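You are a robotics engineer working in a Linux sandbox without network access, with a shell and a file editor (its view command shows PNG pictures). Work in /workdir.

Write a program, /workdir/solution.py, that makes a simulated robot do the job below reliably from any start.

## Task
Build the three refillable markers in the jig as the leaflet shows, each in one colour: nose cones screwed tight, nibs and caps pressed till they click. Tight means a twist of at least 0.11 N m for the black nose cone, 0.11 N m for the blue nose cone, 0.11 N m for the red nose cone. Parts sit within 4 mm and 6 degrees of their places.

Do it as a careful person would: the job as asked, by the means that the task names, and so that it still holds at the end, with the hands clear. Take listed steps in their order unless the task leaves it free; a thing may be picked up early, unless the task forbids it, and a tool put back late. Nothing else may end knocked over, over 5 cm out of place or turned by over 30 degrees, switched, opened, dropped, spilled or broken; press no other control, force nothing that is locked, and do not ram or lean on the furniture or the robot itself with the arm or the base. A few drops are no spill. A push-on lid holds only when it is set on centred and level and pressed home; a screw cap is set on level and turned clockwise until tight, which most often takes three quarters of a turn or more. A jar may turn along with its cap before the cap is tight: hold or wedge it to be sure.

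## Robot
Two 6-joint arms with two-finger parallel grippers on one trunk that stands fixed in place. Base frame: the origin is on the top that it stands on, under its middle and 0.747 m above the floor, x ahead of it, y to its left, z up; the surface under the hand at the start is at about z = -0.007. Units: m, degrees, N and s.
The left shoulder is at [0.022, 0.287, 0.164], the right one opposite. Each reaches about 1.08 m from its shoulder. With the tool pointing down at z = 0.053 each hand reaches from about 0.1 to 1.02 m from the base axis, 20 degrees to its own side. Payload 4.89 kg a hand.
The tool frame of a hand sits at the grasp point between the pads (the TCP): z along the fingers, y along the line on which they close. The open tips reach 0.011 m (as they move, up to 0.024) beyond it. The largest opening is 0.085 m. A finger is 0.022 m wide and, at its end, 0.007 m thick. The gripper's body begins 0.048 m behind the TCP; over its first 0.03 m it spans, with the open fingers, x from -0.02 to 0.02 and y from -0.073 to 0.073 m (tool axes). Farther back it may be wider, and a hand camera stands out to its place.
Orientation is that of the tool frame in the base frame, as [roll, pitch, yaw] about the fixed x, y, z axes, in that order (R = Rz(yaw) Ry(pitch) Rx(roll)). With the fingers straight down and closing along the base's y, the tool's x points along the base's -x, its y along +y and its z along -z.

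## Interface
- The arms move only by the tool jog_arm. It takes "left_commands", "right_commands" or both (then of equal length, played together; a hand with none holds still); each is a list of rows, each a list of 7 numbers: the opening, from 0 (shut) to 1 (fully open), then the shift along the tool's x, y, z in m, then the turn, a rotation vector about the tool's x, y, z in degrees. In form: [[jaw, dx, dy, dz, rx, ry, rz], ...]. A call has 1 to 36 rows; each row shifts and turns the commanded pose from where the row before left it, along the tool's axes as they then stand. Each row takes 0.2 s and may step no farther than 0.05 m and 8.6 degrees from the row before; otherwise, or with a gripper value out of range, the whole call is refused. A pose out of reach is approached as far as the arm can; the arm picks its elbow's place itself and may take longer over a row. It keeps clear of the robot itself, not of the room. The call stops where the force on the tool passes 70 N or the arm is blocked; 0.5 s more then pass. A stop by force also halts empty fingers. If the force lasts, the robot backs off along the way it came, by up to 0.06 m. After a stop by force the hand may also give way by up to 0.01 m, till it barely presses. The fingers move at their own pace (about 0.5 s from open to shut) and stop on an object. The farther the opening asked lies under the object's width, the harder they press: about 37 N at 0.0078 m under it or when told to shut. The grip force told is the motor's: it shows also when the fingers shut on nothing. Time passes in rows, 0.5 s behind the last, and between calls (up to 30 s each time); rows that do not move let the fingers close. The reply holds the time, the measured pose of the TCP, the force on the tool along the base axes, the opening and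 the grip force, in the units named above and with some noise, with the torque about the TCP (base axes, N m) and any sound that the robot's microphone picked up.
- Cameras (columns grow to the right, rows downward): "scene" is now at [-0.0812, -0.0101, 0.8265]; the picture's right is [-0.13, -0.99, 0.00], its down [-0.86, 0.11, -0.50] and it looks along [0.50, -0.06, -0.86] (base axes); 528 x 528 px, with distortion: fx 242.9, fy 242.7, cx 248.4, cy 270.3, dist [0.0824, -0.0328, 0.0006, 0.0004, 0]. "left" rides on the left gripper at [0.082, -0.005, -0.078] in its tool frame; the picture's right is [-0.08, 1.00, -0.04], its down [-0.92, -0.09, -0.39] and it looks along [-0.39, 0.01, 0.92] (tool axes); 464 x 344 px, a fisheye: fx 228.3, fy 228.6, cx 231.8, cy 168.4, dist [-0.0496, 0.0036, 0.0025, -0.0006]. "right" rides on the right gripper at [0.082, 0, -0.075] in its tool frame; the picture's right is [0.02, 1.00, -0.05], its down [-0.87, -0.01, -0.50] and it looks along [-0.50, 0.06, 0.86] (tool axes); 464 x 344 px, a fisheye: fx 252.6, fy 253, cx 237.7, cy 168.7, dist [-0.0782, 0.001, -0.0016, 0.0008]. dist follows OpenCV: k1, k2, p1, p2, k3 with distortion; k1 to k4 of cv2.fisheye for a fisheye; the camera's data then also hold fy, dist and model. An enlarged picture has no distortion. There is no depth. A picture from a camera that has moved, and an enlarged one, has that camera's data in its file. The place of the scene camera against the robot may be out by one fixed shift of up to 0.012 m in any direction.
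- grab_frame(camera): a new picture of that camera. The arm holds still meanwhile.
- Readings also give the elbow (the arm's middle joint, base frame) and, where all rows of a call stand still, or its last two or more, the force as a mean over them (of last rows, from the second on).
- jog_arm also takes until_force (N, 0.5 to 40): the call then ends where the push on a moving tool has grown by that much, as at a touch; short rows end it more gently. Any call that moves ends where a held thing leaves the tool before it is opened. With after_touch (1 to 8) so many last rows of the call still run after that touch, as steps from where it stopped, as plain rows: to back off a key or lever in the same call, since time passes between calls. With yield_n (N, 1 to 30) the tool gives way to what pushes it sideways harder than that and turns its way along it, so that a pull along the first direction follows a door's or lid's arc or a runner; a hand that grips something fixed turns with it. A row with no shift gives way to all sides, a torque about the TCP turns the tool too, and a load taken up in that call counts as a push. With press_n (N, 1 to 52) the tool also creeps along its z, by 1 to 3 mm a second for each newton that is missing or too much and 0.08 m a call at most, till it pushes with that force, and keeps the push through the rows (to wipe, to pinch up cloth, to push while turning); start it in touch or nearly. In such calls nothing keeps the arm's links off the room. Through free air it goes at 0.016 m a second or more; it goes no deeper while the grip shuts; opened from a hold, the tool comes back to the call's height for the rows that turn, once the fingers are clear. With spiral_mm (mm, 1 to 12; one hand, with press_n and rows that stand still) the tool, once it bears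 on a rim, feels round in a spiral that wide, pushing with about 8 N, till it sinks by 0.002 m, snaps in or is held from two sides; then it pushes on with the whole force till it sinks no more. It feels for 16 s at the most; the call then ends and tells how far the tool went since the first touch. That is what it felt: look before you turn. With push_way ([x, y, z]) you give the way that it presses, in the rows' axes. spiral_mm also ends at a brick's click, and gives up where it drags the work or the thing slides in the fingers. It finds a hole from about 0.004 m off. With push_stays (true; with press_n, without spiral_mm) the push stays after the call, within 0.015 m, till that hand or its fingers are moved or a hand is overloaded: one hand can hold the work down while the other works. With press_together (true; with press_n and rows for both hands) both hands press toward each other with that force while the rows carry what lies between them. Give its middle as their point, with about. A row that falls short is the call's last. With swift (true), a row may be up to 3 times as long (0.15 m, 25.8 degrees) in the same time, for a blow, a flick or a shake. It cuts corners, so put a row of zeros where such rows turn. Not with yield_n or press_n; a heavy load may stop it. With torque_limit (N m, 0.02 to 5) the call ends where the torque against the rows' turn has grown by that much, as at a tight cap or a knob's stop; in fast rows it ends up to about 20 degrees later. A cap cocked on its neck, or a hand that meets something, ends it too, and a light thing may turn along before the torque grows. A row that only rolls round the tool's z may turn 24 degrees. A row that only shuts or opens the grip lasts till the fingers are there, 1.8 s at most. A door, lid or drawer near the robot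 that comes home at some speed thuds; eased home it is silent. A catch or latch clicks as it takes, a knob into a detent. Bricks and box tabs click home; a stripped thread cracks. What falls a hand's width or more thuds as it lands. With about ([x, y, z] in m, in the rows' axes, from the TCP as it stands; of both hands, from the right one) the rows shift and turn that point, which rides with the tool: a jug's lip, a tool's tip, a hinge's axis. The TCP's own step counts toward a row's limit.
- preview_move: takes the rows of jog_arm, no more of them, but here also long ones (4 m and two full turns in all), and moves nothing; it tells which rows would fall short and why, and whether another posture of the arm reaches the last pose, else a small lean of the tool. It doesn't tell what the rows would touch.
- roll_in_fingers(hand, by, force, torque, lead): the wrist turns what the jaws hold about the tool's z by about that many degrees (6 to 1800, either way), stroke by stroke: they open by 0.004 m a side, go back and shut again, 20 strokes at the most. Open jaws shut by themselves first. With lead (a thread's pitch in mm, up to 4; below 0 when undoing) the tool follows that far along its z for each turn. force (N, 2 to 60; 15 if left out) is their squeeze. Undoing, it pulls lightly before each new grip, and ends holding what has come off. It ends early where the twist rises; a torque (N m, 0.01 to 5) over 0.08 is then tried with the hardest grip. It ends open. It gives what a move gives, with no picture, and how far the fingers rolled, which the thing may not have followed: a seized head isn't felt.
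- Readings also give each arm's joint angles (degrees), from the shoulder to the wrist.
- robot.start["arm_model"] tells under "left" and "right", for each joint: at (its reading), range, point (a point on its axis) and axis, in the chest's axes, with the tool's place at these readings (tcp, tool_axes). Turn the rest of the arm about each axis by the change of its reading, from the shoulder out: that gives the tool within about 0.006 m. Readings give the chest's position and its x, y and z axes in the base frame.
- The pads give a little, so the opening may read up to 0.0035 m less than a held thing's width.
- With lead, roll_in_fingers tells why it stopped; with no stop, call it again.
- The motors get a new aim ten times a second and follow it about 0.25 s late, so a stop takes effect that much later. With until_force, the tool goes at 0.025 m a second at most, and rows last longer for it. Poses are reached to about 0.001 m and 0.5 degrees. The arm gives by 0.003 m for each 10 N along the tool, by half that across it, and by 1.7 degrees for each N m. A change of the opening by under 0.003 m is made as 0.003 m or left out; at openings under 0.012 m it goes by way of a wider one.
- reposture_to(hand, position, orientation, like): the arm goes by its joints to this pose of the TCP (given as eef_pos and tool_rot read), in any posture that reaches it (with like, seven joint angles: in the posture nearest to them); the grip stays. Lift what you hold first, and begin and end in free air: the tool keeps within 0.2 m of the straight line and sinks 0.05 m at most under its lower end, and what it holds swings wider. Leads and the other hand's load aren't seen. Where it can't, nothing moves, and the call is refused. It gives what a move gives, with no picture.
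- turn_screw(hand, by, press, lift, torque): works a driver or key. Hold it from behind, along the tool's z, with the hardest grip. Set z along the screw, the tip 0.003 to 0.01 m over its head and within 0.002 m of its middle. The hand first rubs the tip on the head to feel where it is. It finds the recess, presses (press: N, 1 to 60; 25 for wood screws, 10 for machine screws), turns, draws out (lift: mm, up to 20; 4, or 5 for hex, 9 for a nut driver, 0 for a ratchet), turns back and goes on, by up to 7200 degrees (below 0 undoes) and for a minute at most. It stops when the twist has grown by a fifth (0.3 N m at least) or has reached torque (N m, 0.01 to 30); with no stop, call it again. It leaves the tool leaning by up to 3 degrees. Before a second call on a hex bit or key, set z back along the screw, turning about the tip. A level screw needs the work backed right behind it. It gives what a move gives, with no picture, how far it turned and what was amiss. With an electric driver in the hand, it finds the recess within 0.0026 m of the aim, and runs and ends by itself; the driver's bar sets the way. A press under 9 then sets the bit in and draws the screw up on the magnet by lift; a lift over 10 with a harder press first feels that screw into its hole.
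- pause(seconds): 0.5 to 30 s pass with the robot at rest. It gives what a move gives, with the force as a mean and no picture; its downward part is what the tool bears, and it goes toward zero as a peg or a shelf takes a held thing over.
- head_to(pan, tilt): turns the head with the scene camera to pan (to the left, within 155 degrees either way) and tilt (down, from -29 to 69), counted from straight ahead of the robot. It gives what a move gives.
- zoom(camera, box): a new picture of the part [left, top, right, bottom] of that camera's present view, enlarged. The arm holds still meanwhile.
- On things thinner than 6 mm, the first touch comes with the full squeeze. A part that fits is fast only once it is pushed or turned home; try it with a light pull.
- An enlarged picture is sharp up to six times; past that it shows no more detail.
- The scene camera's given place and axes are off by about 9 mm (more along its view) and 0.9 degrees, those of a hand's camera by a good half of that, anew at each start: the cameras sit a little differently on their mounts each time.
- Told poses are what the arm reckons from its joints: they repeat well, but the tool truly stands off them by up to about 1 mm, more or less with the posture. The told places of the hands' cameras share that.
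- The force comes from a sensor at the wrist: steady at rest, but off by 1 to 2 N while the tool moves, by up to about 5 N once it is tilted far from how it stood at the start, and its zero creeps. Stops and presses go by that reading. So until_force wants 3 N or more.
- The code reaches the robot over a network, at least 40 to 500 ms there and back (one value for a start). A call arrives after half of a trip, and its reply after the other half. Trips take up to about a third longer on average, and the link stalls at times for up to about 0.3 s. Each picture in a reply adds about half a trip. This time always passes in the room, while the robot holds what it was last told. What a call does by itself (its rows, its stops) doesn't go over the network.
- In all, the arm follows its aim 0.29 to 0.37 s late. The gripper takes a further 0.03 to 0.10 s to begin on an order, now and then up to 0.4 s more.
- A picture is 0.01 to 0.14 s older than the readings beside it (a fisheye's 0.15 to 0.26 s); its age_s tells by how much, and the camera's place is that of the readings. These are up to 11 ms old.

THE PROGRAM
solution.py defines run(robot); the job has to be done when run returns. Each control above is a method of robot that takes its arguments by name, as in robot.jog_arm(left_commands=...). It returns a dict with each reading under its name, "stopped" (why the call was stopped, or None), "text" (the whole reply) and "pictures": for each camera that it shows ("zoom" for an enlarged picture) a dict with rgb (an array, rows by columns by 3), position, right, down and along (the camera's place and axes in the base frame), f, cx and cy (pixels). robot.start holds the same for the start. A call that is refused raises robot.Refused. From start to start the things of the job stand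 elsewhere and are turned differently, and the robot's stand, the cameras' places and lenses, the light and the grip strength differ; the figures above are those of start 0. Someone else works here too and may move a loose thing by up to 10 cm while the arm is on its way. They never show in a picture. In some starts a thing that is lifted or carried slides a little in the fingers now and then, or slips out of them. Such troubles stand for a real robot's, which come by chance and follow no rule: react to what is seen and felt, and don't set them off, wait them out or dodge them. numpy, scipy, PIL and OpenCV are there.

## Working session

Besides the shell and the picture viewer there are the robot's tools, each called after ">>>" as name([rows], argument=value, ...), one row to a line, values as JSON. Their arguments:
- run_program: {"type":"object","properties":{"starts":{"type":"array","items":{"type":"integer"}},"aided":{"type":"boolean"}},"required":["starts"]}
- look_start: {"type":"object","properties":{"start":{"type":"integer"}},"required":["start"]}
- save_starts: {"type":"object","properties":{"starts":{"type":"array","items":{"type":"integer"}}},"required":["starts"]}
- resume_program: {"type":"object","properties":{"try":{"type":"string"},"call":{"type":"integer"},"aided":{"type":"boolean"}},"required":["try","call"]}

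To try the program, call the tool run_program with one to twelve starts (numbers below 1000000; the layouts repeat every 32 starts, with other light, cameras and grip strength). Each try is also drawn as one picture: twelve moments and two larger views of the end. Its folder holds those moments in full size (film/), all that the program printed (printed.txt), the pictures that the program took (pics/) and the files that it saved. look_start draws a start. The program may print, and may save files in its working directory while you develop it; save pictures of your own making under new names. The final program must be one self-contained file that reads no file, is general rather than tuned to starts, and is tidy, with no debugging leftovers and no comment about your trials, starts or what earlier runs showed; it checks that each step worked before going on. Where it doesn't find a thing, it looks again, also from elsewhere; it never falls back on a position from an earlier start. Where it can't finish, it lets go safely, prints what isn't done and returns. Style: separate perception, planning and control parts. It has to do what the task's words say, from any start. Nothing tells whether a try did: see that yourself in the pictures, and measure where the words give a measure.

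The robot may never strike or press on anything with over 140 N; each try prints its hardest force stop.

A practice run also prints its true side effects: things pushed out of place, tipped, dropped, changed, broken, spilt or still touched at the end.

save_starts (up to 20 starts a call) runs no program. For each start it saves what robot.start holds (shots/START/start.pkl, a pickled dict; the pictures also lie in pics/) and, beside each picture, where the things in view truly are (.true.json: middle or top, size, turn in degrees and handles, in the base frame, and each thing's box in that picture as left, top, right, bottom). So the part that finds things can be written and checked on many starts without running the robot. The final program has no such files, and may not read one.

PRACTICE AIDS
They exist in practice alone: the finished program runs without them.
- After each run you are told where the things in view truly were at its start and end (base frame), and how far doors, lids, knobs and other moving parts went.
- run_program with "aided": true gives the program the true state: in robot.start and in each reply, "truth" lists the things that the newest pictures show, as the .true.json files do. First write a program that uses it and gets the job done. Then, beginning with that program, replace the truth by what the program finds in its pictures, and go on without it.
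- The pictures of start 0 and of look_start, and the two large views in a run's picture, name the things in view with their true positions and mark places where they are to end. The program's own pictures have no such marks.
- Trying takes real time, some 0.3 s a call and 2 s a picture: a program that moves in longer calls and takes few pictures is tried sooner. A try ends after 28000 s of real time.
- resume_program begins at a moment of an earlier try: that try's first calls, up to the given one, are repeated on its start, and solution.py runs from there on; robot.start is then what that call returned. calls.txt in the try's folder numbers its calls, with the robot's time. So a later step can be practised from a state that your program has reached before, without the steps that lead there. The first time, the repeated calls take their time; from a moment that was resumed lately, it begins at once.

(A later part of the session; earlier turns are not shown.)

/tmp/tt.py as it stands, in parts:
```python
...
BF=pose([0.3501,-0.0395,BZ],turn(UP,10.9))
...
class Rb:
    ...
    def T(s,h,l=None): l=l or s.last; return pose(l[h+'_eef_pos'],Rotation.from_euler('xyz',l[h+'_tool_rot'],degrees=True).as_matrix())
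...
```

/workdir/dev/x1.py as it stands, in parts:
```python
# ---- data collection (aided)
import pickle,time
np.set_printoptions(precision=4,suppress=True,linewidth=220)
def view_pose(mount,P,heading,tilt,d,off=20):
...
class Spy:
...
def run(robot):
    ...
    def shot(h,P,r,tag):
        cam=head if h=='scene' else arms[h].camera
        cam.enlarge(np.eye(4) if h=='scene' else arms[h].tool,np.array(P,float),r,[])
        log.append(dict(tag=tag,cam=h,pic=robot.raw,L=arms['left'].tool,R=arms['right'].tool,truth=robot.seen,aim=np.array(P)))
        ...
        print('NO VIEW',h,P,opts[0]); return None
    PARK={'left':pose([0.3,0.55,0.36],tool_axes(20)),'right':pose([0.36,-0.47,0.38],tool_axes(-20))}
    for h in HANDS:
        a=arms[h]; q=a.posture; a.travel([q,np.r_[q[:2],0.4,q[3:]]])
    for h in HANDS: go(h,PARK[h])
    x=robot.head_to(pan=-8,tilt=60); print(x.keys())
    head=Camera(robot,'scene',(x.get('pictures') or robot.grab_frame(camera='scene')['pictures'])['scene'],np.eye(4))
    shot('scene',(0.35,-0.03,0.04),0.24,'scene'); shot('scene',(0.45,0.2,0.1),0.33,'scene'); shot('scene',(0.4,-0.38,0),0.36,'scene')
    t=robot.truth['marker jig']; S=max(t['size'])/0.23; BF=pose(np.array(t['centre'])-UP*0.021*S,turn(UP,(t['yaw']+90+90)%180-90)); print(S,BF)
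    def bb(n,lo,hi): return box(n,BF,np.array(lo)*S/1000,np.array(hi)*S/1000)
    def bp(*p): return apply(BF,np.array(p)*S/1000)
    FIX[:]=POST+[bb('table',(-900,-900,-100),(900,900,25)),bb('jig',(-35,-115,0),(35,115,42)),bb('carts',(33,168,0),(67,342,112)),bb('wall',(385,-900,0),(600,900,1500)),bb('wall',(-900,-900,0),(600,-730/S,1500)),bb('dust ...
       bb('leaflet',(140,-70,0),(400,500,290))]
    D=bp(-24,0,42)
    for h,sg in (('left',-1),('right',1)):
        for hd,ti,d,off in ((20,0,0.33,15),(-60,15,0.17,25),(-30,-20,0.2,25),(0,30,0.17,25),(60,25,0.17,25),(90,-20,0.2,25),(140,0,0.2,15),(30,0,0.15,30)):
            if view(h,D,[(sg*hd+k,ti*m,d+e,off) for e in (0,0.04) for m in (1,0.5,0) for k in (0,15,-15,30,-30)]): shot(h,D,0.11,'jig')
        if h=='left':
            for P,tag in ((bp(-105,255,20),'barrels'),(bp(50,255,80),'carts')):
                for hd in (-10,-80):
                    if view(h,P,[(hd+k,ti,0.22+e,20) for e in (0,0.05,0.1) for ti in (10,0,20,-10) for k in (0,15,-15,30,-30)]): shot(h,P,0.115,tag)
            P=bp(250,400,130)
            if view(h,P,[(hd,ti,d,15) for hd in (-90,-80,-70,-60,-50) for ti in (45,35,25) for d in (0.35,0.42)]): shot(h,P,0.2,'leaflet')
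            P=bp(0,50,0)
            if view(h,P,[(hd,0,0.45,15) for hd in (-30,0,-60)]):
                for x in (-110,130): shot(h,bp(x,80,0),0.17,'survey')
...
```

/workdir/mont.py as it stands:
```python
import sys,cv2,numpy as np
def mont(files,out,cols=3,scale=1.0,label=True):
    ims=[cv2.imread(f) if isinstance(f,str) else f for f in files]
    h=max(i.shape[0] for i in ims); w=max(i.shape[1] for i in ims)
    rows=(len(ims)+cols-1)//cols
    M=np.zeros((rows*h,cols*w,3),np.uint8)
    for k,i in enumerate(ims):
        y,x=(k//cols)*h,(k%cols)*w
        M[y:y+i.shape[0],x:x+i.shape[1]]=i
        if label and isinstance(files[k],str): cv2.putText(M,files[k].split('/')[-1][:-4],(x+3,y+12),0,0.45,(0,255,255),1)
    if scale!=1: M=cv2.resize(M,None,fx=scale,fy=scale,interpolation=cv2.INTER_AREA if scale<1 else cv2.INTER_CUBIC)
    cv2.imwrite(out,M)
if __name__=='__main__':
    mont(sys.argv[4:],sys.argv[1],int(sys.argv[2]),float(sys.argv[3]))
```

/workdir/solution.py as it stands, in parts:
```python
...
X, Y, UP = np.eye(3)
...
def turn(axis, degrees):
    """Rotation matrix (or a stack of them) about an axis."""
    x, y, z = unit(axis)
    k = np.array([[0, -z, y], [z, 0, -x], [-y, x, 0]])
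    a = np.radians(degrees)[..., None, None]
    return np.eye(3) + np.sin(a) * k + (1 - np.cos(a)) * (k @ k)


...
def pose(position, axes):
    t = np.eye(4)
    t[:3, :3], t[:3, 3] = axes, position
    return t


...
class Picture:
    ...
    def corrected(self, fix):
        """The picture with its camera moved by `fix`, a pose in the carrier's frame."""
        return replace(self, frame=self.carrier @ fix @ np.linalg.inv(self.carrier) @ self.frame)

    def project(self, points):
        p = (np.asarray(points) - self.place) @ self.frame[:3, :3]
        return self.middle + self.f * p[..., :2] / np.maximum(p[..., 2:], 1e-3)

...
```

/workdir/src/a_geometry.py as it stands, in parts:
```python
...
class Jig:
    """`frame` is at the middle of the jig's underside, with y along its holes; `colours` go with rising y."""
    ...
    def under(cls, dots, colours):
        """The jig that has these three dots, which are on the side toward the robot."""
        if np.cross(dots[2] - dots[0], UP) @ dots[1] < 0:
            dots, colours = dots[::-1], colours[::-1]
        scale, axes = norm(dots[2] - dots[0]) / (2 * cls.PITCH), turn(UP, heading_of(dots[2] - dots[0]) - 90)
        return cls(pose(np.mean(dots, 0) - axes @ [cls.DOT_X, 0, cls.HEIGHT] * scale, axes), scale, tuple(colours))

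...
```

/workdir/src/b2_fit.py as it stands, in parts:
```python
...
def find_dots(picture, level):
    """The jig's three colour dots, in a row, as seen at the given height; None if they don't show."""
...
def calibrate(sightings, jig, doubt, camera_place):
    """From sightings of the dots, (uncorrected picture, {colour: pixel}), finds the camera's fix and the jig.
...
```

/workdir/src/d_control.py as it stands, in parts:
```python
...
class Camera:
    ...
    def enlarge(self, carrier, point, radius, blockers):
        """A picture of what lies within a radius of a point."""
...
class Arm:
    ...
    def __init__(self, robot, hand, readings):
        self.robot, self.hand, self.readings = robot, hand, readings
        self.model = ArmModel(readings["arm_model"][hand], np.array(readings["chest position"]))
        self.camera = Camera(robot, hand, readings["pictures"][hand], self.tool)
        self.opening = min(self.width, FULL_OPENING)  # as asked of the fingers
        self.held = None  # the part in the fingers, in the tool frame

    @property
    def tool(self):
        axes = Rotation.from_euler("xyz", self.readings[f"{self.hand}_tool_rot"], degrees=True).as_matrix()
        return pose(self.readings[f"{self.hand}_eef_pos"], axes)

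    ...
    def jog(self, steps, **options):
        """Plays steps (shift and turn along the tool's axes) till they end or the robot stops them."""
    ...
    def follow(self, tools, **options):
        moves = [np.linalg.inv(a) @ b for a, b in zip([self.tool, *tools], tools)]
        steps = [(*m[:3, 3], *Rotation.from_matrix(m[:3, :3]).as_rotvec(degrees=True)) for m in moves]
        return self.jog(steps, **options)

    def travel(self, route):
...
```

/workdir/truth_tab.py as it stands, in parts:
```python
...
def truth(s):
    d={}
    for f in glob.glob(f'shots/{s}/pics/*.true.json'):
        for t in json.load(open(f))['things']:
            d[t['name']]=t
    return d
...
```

View /workdir/v/a.png

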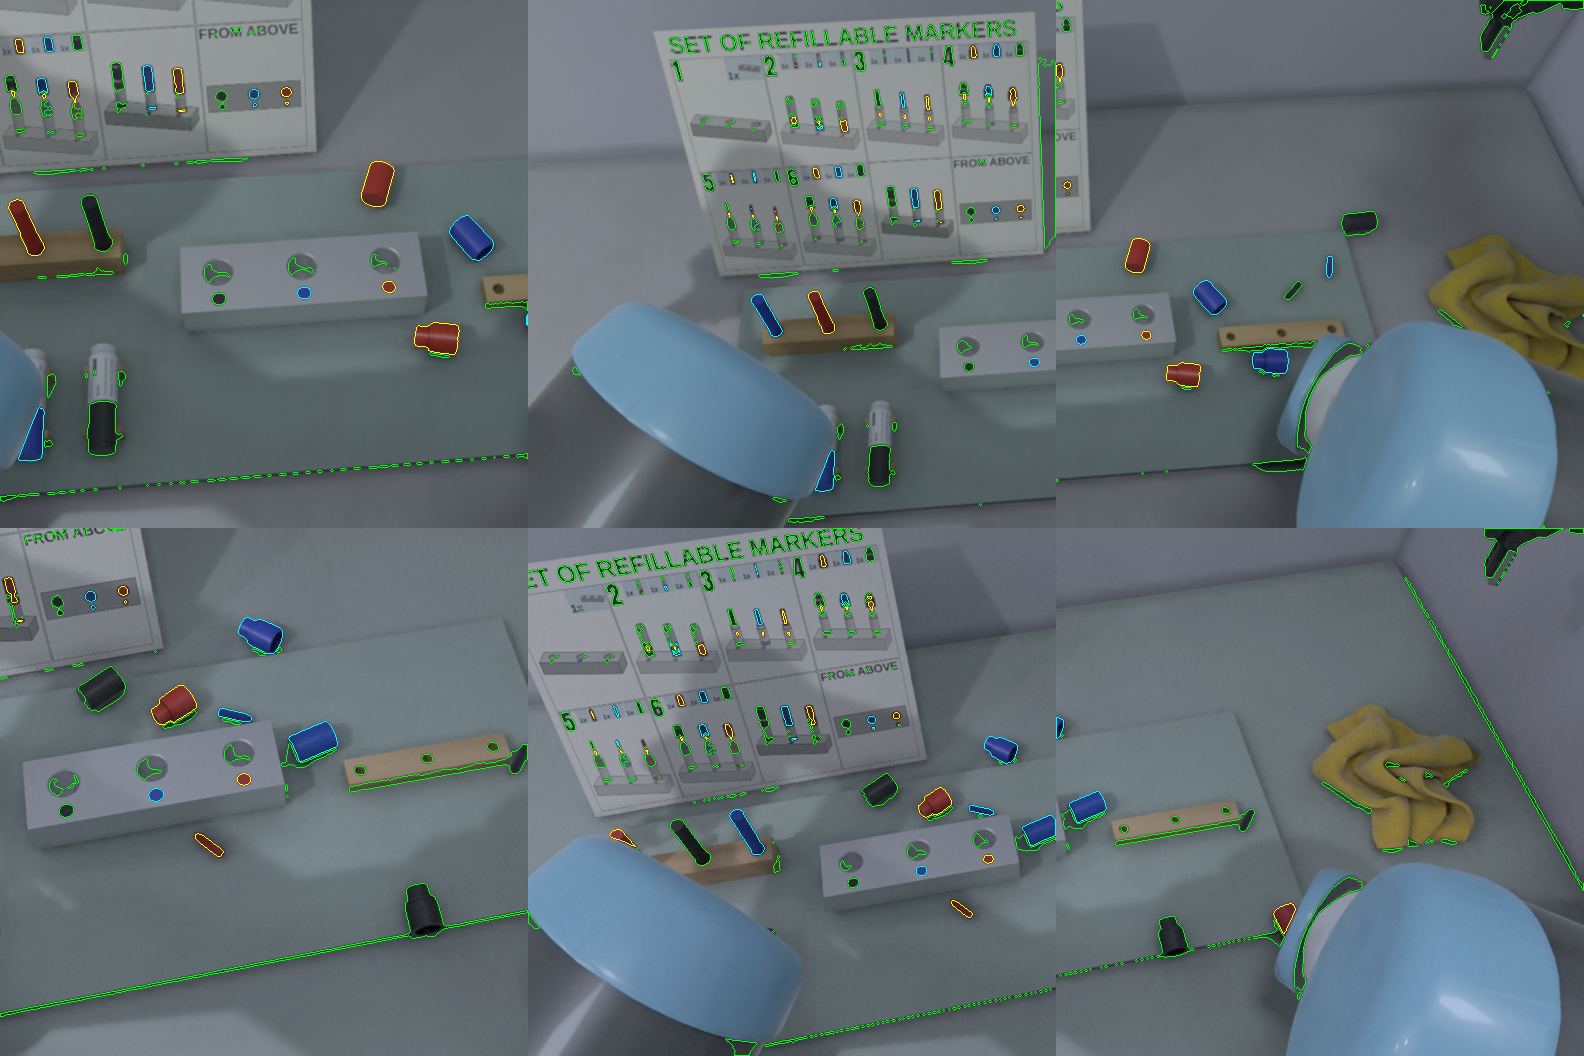

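```bash
cd /workdir && python3 - <<'E'
s=open('src/d_control.py').read()
s=s.replace('''        self.held = None  # the part in the fingers, in the tool frame
''','''        self.aim = self.tool  # as asked of the arm
        self.held = None  # the part in the fingers, in the tool frame
''')
s=s.replace('''        moves = [np.linalg.inv(a) @ b for a, b in zip([self.tool, *tools], tools)]
        steps = [(*m[:3, 3], *Rotation.from_matrix(m[:3, :3]).as_rotvec(degrees=True)) for m in moves]
        return self.jog(steps, **options)
''','''        moves = [np.linalg.inv(a) @ b for a, b in zip([self.aim, *tools], tools)]
        steps = [(*m[:3, 3], *Rotation.from_matrix(m[:3, :3]).as_rotvec(degrees=True)) for m in moves]
        reply = self.jog(steps, **options)
        self.aim = self.tool if reply["stopped"] else tools[-1]
        return reply
''')
open('src/d_control.py','w').write(s)
s=open('dev/x1.py').read()
s=s.replace("import pickle,time\n","import pickle,time,builtins\ndef print(*a): builtins.print(*a,file=open('log.txt','a'))\n")
s=s.replace("    t=robot.truth['marker jig']; S=max(t['size'])/0.23; BF=pose(np.array(t['centre'])-UP*0.021*S,turn(UP,(t['yaw']+90+90)%180-90)); print(S,BF)",
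"    d=next(filter(None,(find_dots(p,0.04) for p in pics))); jig=Jig.under([x.foot for x in d],[x.colour for x in d]); S=jig.scale; BF=jig.frame")
s=s.replace("        cam.enlarge(np.eye(4) if h=='scene' else arms[h].tool,np.array(P,float),r,[])","        pics.append(cam.enlarge(np.eye(4) if h=='scene' else arms[h].tool,np.array(P,float),r,[]))")
s=s.replace("log=[]\n","log=[]; pics=[]\n")
s=s.replace("    for h,sg in (('left',-1),('right',1)):\n","    for h,sg in (('left',-1),('right',1)):\n        SG=[]; j0=jig\n")
s=s.replace("shot(h,D,0.11,'jig')\n","""
                shot(h,D,0.115,'jig'); p=pics[-1]; dots=find_dots(p,D[2])
                if dots:
                    cam=arms[h].camera; SG.append((p.corrected(np.linalg.inv(cam.fix)),{x.colour:p.project(x.foot) for x in dots})); cam.fix,jig=calibrate(SG,j0,0.02,cam.told_mount[:3,3]); S=jig.scale; BF=jig.frame; D=bp(-24,0,42); print('cal',cam.fix[:3,3],BF[:3,3],S)
                else: print('NO DOTS')
                if hd==30:
                    for _ in range(2): rd.update(robot.pause(seconds=0.5)); print('  after pause',((arms[h].aim[:3,3]-arms[h].tool[:3,3])*1000).round(1),Rotation.from_matrix(arms[h].aim[:3,:3].T@arms[h].tool[:3,:3]).as_rotvec(degrees=True))
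""")
open('dev/x1.py','w').write(s)
E
cat src/*.py dev/x1.py > solution.py; python3 -c "import solution"
```

```text
(no output)
```

>>> run_program(starts=[2,11], aided=true)

```text
start 2: the program ran to its end; ended at 216 s after 105 calls; force stops 0; side effects: none; picture: runs/027_start2/film.png
truly, at the start (base frame, m): black barrel middle [0.273, 0.23, 0.025], turned 93.0 degrees; black ink cartridge middle [0.42, 0.302, 0.062], turned 171.0 degrees; blue barrel middle [0.269, 0.293, 0.025], turned 93.0 degrees; blue ink cartridge middle [0.424, 0.239, 0.062], turned -75.0 degrees; red barrel middle [0.265, 0.357, 0.025], turned 93.0 degrees; red ink cartridge middle [0.416, 0.366, 0.062], turned 58.0 degrees; black nose cone middle [0.236, -0.164, 0.02], turned 100.0 degrees; black felt nib middle [0.373, -0.285, 0.01], turned 54.0 degrees; black broad cap middle [0.502, 0.097, 0.019], turned 33.0 degrees; blue nose cone middle [0.552, -0.062, 0.01], turned -39.0 degrees; blue felt nib middle [0.459, -0.028, 0.01], turned -23.0 degrees; blue broad cap middle [0.414, -0.095, 0.019], turned 19.0 degrees; red nose cone middle [0.47, 0.031, 0.02], turned -148.0 degrees; red felt nib middle [0.327, 0.011, 0.01], turned -47.0 degrees; red broad cap middle [0.232, -0.299, 0.019], turned 109.0 degrees; refillable marker leaflet middle [0.635, 0.252, 0.129], turned -86.0 degrees
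truly, at the end (base frame, m): black barrel middle [0.273, 0.23, 0.025], turned 93.0 degrees; black ink cartridge middle [0.42, 0.302, 0.062], turned 171.0 degrees; blue barrel middle [0.269, 0.293, 0.025], turned 93.0 degrees; blue ink cartridge middle [0.424, 0.239, 0.062], turned -75.0 degrees; red barrel middle [0.265, 0.357, 0.025], turned 93.0 degrees; red ink cartridge middle [0.416, 0.366, 0.062], turned 58.0 degrees; black nose cone middle [0.236, -0.164, 0.02], turned 100.0 degrees; black felt nib middle [0.373, -0.285, 0.01], turned 54.0 degrees; black broad cap middle [0.502, 0.097, 0.019], turned 33.0 degrees; blue nose cone middle [0.552, -0.062, 0.01], turned -39.0 degrees; blue felt nib middle [0.459, -0.028, 0.01], turned -23.0 degrees; blue broad cap middle [0.414, -0.095, 0.019], turned 19.0 degrees; red nose cone middle [0.47, 0.031, 0.02], turned -148.0 degrees; red felt nib middle [0.327, 0.011, 0.01], turned -47.0 degrees; red broad cap middle [0.232, -0.299, 0.019], turned 109.0 degrees; duster middle [0.404, -0.488, 0.016], its own corners [[0.324, -0.538, -0.001], [0.316, -0.438, -0.001], [0.501, -0.426, -0.001], [0.424, -0.605, 0.0]], 30% lying open
solution.py:363: RuntimeWarning: invalid value encountered in arcsin
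  heading = np.arctan2(wrist[:, 1], wrist[:, 0]) - np.arcsin(np.minimum(self.offset / norm(wrist[:, :2]), 1))

start 11: the program ran to its end; ended at 180 s after 104 calls; force stops 0; side effects: none; picture: runs/027_start11/film.png
truly, at the start (base frame, m): black barrel middle [0.253, 0.116, 0.019], turned -94.0 degrees; black ink cartridge middle [0.399, 0.106, 0.055], turned -84.0 degrees; blue barrel middle [0.257, 0.177, 0.019], turned -94.0 degrees; blue ink cartridge middle [0.407, 0.228, 0.055], turned -148.0 degrees; red barrel middle [0.261, 0.238, 0.019], turned 86.0 degrees; red ink cartridge middle [0.403, 0.167, 0.055], turned -103.0 degrees; black nose cone middle [0.253, -0.41, 0.014], turned 161.0 degrees; black felt nib middle [0.366, -0.342, 0.005], turned 122.0 degrees; black broad cap middle [0.455, -0.458, 0.005], turned 89.0 degrees; blue nose cone middle [0.272, -0.284, 0.014], turned 80.0 degrees; blue felt nib middle [0.393, -0.398, 0.005], turned 155.0 degrees; blue broad cap middle [0.366, -0.235, 0.013], turned 28.0 degrees; red nose cone middle [0.27, -0.18, 0.014], turned 76.0 degrees; red felt nib middle [0.262, -0.366, 0.005], turned -67.0 degrees; red broad cap middle [0.438, -0.158, 0.013], turned 154.0 degrees; refillable marker leaflet middle [0.606, 0.097, 0.124], turned -93.0 degrees
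truly, at the end (base frame, m): black barrel middle [0.253, 0.116, 0.019], turned -94.0 degrees; black ink cartridge middle [0.399, 0.106, 0.055], turned -84.0 degrees; blue barrel middle [0.257, 0.177, 0.019], turned -94.0 degrees; blue ink cartridge middle [0.407, 0.228, 0.055], turned -148.0 degrees; red barrel middle [0.261, 0.238, 0.019], turned 86.0 degrees; red ink cartridge middle [0.403, 0.167, 0.055], turned -103.0 degrees; black nose cone middle [0.253, -0.41, 0.014], turned 161.0 degrees; black felt nib middle [0.366, -0.342, 0.005], turned 122.0 degrees; black broad cap middle [0.455, -0.458, 0.005], turned 89.0 degrees; blue nose cone middle [0.272, -0.284, 0.014], turned 80.0 degrees; blue felt nib middle [0.393, -0.398, 0.005], turned 155.0 degrees; blue broad cap middle [0.366, -0.235, 0.013], turned 28.0 degrees; red nose cone middle [0.27, -0.18, 0.014], turned 76.0 degrees; red felt nib middle [0.262, -0.366, 0.005], turned -67.0 degrees; red broad cap middle [0.438, -0.158, 0.013], turned 154.0 degrees; duster middle [0.292, -0.607, 0.011], its own corners [[0.206, -0.647, -0.006], [0.211, -0.547, -0.006], [0.396, -0.558, -0.005], [0.298, -0.726, -0.005]], 30% lying open
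solution.py:363: RuntimeWarning: invalid value encountered in arcsin
  heading = np.arctan2(wrist[:, 1], wrist[:, 0]) - np.arcsin(np.minimum(self.offset / norm(wrist[:, :2]), 1))
```

```bash
cd /workdir; cut -c1-200 runs/027_start2/log.txt;  python3 mont.py v/a.png 9 0.4 $(ls runs/027_start2/pics/*zoom.png)
```

```text
left t 7.6 real 4 plan 0.03 err [0.3 0.1 0.4] 0.22 None []
right t 11.1 real 6 plan 0.03 err [ 0.3  0.1 -0.1] 0.22 None []
dict_keys(['stopped', 'text', 'time_s', 'left_eef_pos', 'left_tool_rot', 'left_ft_force', 'left_ft_torque', 'left_gripper_width', 'left_finger_force', 'left_joint angles', 'left_elbow', 'right_eef_pos
left t 19.0 real 12 plan 0.03 err [ 0.4 -0.3  0.5] 0.22 None []
cal [-0.0002  0.0018  0.0003] [0.3803 0.0562 0.0011] 0.9932651168388354
left t 23.4 real 15 plan 0.03 err [ 0.3 -0.6  0.5] 0.19 None []
cal [-0.0088 -0.0009  0.0022] [0.3868 0.0512 0.0056] 0.9758336341358512
left t 27.1 real 17 plan 0.03 err [-0.1 -0.2  0.9] 0.20 None []
cal [-0.0088 -0.0008  0.0021] [0.3868 0.0512 0.0057] 0.9759008758117704
left t 30.9 real 20 plan 0.03 err [ 0.  -0.4  0.2] 0.10 None []
cal [-0.0087 -0.0005  0.0024] [0.3865 0.0512 0.0054] 0.9760841620579218
left t 35.0 real 22 plan 0.03 err [-0.1 -0.2  0.2] 0.27 None []
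cal [-0.0087 -0.0006  0.0025] [0.3865 0.0512 0.0053] 0.9761997304376718
left t 38.9 real 25 plan 0.03 err [-0.2 -0.1  0.5] 0.16 None []
cal [-0.0087 -0.0006  0.0024] [0.3865 0.0512 0.0053] 0.9761879941203989
left t 42.7 real 28 plan 0.03 err [0.3 0.  1. ] 0.22 None []
cal [-0.0088 -0.0006  0.0026] [0.3866 0.0512 0.0054] 0.9754147676778442
left t 47.8 real 31 plan 0.03 err [ 0.4 -0.6 -0. ] 0.36 None []
cal [-0.0088 -0.0006  0.0027] [0.3866 0.0512 0.0054] 0.9747787153577563
  after pause [ 0.4 -0.5 -0. ] [0.2    0.0005 0.3   ]
  after pause [ 0.4 -0.5 -0. ] [0.2    0.0005 0.3   ]
left t 54.9 real 36 plan 0.04 err [ 0.2 -0.1  0.9] 0.26 None []
left t 60.1 real 39 plan 0.03 err [0.6 0.3 1. ] 0.24 None []
left t 64.8 real 42 plan 0.03 err [ 0.7 -0.3  0.5] 0.22 None []
left t 68.8 real 45 plan 0.03 err [0.8 0.2 0.6] 0.14 None []
left t 74.3 real 48 plan 0.07 err [ 0.4 -0.2  0.6] 0.23 None []
left t 79.9 real 52 plan 0.06 err [ 1.2 -0.3  0.9] 0.17 None []
left t 84.9 real 56 plan 0.03 err [ 0.4 -0.5  1.1] 0.20 None []
right t 89.3 real 58 plan 0.03 err [0.4 0.3 0.6] 0.36 None []
cal [-0.0004  0.0003  0.0005] [0.3843 0.0486 0.0096] 0.9910896586452435
right t 93.8 real 61 plan 0.03 err [-0.3 -0.1  0.6] 0.19 None []
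cal [-0.0061  0.0037  0.0022] [0.3873 0.0533 0.0138] 0.9746761356829721
right t 97.5 real 63 plan 0.03 err [-0.3  0.1  0.1] 0.10 None []
cal [-0.005   0.0025  0.0106] [0.3868 0.0516 0.0052] 0.9750365947401771
right t 101.4 real 66 plan 0.03 err [-0.3  0.4  0.1] 0.30 None []
cal [-0.0049  0.0022  0.011 ] [0.3865 0.0516 0.0049] 0.9749736643722713
right t 105.2 real 68 plan 0.03 err [-0.1  0.6  0.8] 0.10 None []
cal [-0.005   0.0024  0.0111] [0.3868 0.0516 0.0047] 0.9752395319443303
right t 109.2 real 71 plan 0.03 err [0.1 0.6 1.3] 0.20 None []
cal [-0.005   0.0024  0.0111] [0.3868 0.0515 0.0047] 0.9751480420170712
right t 112.8 real 73 plan 0.03 err [-0.4  0.6  0.1] 0.14 None []
cal [-0.005   0.0023  0.0111] [0.3868 0.0514 0.0047] 0.9750340732370577
right t 118.0 real 77 plan 0.03 err [-0.4  0.6  0.7] 0.20 None []
NO DOTS
  after pause [-0.4  0.6  0.6] [ 0.2    -0.0002 -0.1   ]
  after pause [-0.4  0.6  0.6] [ 0.2    -0.0002 -0.1   ]
right t 126.0 real 81 plan 0.05 err [-0.5  1.   0.3] 0.21 None []
right t 129.6 real 84 plan 0.03 err [-0.2  0.5  0.3] 0.24 None []
right t 133.6 real 87 plan 0.03 err [ 0.2  0.5 -0. ] 0.22 None []
right t 138.1 real 90 plan 0.04 err [0.1 1.  0.3] 0.10 None []
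right t 148.4 real 96 plan 0.04 err [-0.2  0.4  0.2] 0.32 None []
right t 151.4 real 98 plan 0.03 err [0.  0.8 0.6] 0.22 None []
right t 156.0 real 100 plan 0.04 err [0.1 0.2 0.4] 0.10 None []
right t 159.2 real 102 plan 0.03 err [-0.1  0.8  0.2] 0.22 None []
right t 164.0 real 105 plan 0.03 err [ 0.5  0.5 -0.1] 0.14 None []
right t 167.3 real 107 plan 0.03 err [0.1 0.4 0.5] 0.36 None []
right t 171.9 real 110 plan 0.03 err [-0.1  1.  -0.6] 0.10 None []
right t 175.4 real 112 plan 0.04 err [-0.1  0.7 -0.1] 0.20 None []
right t 180.0 real 115 plan 0.03 err [0.5 0.8 0.3] 0.14 None []
right t 182.9 real 117 plan 0.03 err [ 0.2  0.3 -0.1] 0.11 None []
right t 187.5 real 120 plan 0.03 err [-0.1  0.6  0.5] 0.20 None []
right t 190.5 real 122 plan 0.04 err [-0.4  0.3 -0. ] 0.26 None []
right t 195.2 real 124 plan 0.04 err [-0.3  0.8 -0.2] 0.10 None []
right t 198.6 real 127 plan 0.03 err [-0.8  0.1 -0. ] 0.28 None []
right t 203.2 real 130 plan 0.04 err [-0.3  0.4 -0.3] 0.14 None []
right t 206.0 real 132 plan 0.04 err [-0.1  0.2 -0.2] 0.10 None []
right t 210.7 real 135 plan 0.06 err [0.  0.1 0. ] 0.22 None []
right t 215.7 real 138 plan 0.04 err [-0.6 -0.4 -0.6] 0.22 None []
done 138.23782348632812 1799077339.3097003
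```

View /workdir/v/a.png

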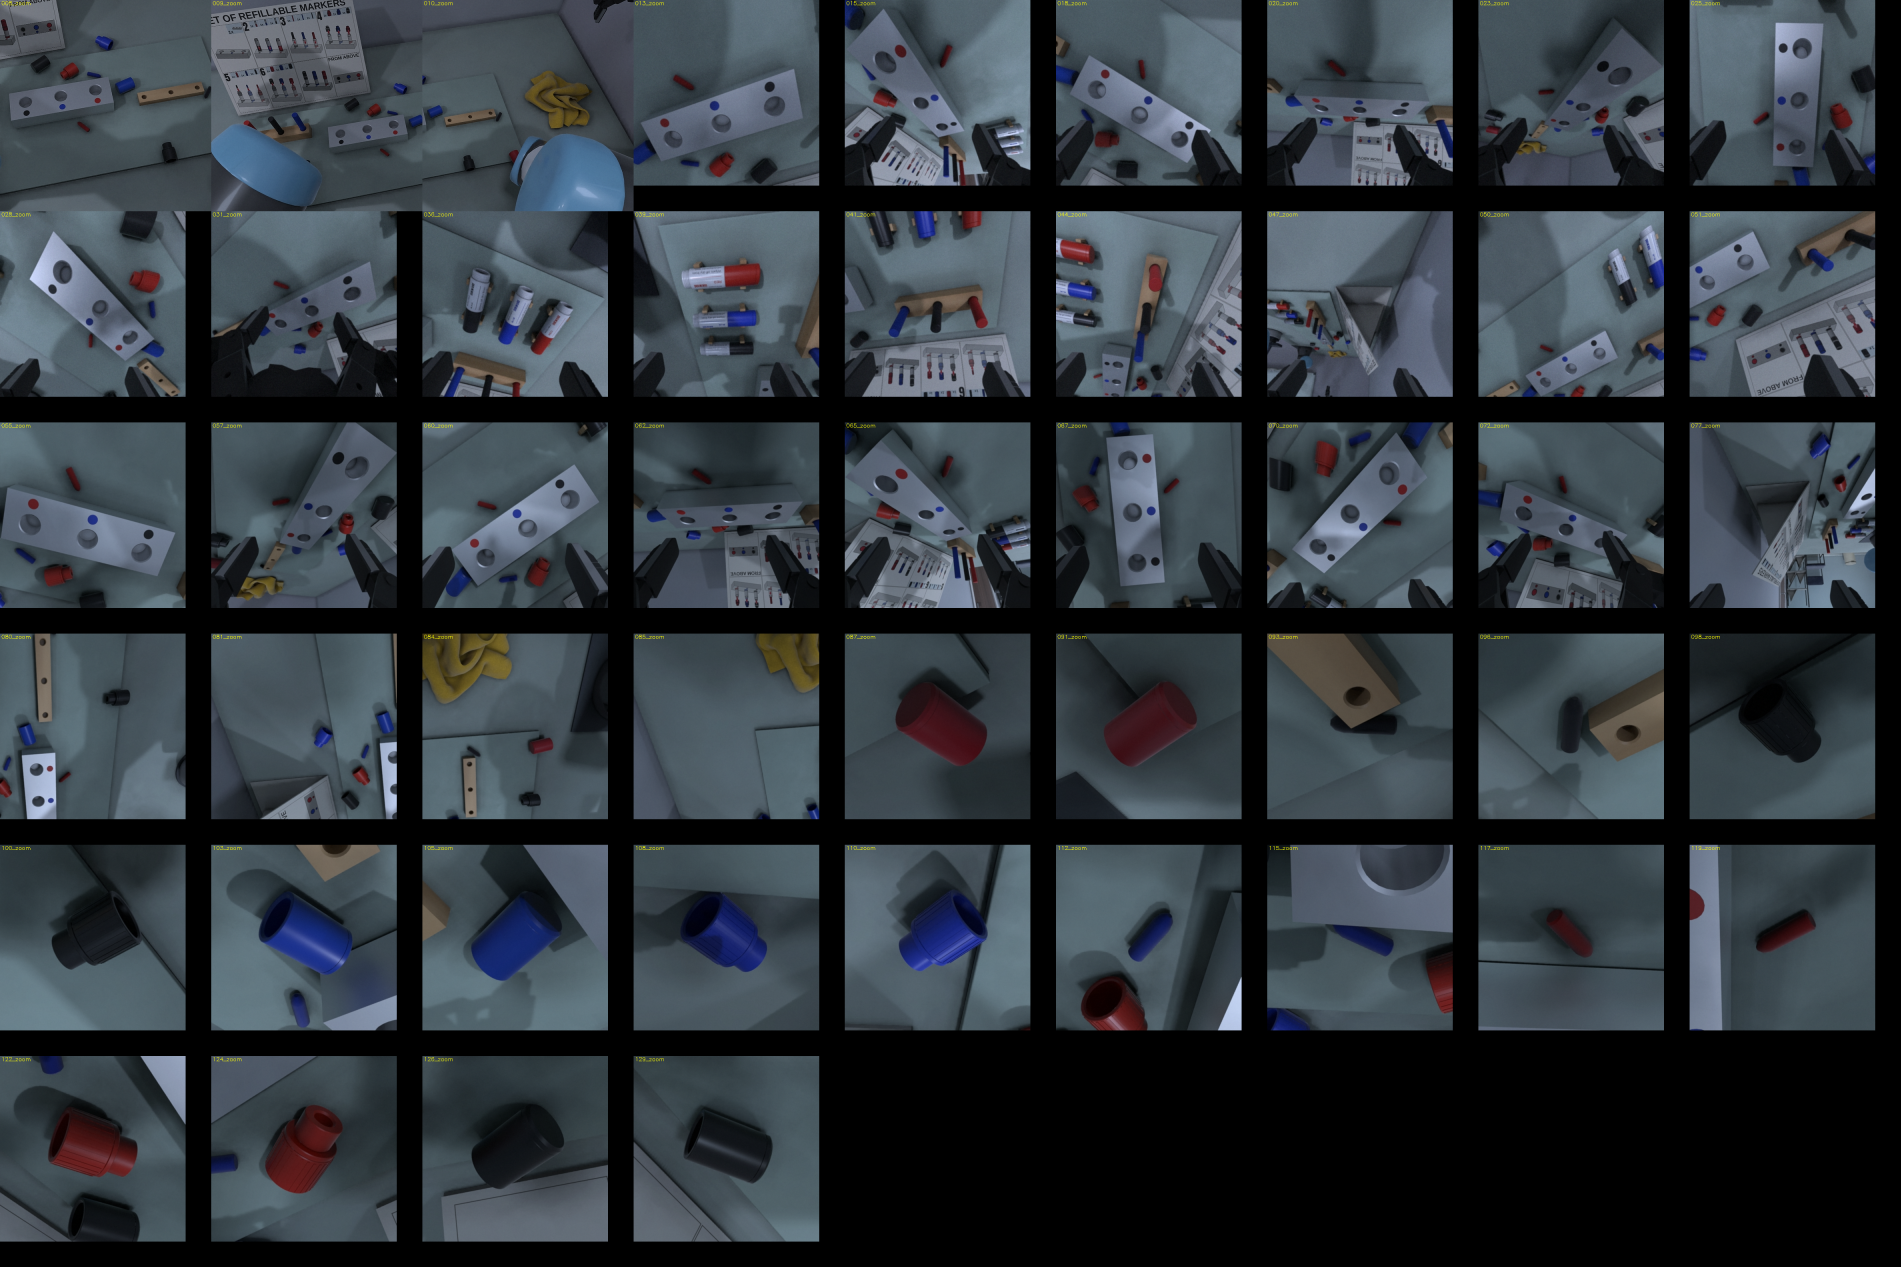

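```bash
cd /workdir && sed -i 's/np.arcsin(np.minimum(self.offset \/ norm(wrist\[:, :2\]), 1))/np.arcsin(np.clip(self.offset \/ norm(wrist[:, :2]), -1, 1))/' src/a_geometry.py && cat src/*.py dev/x1.py > solution.py
```

```text
(no output)
```

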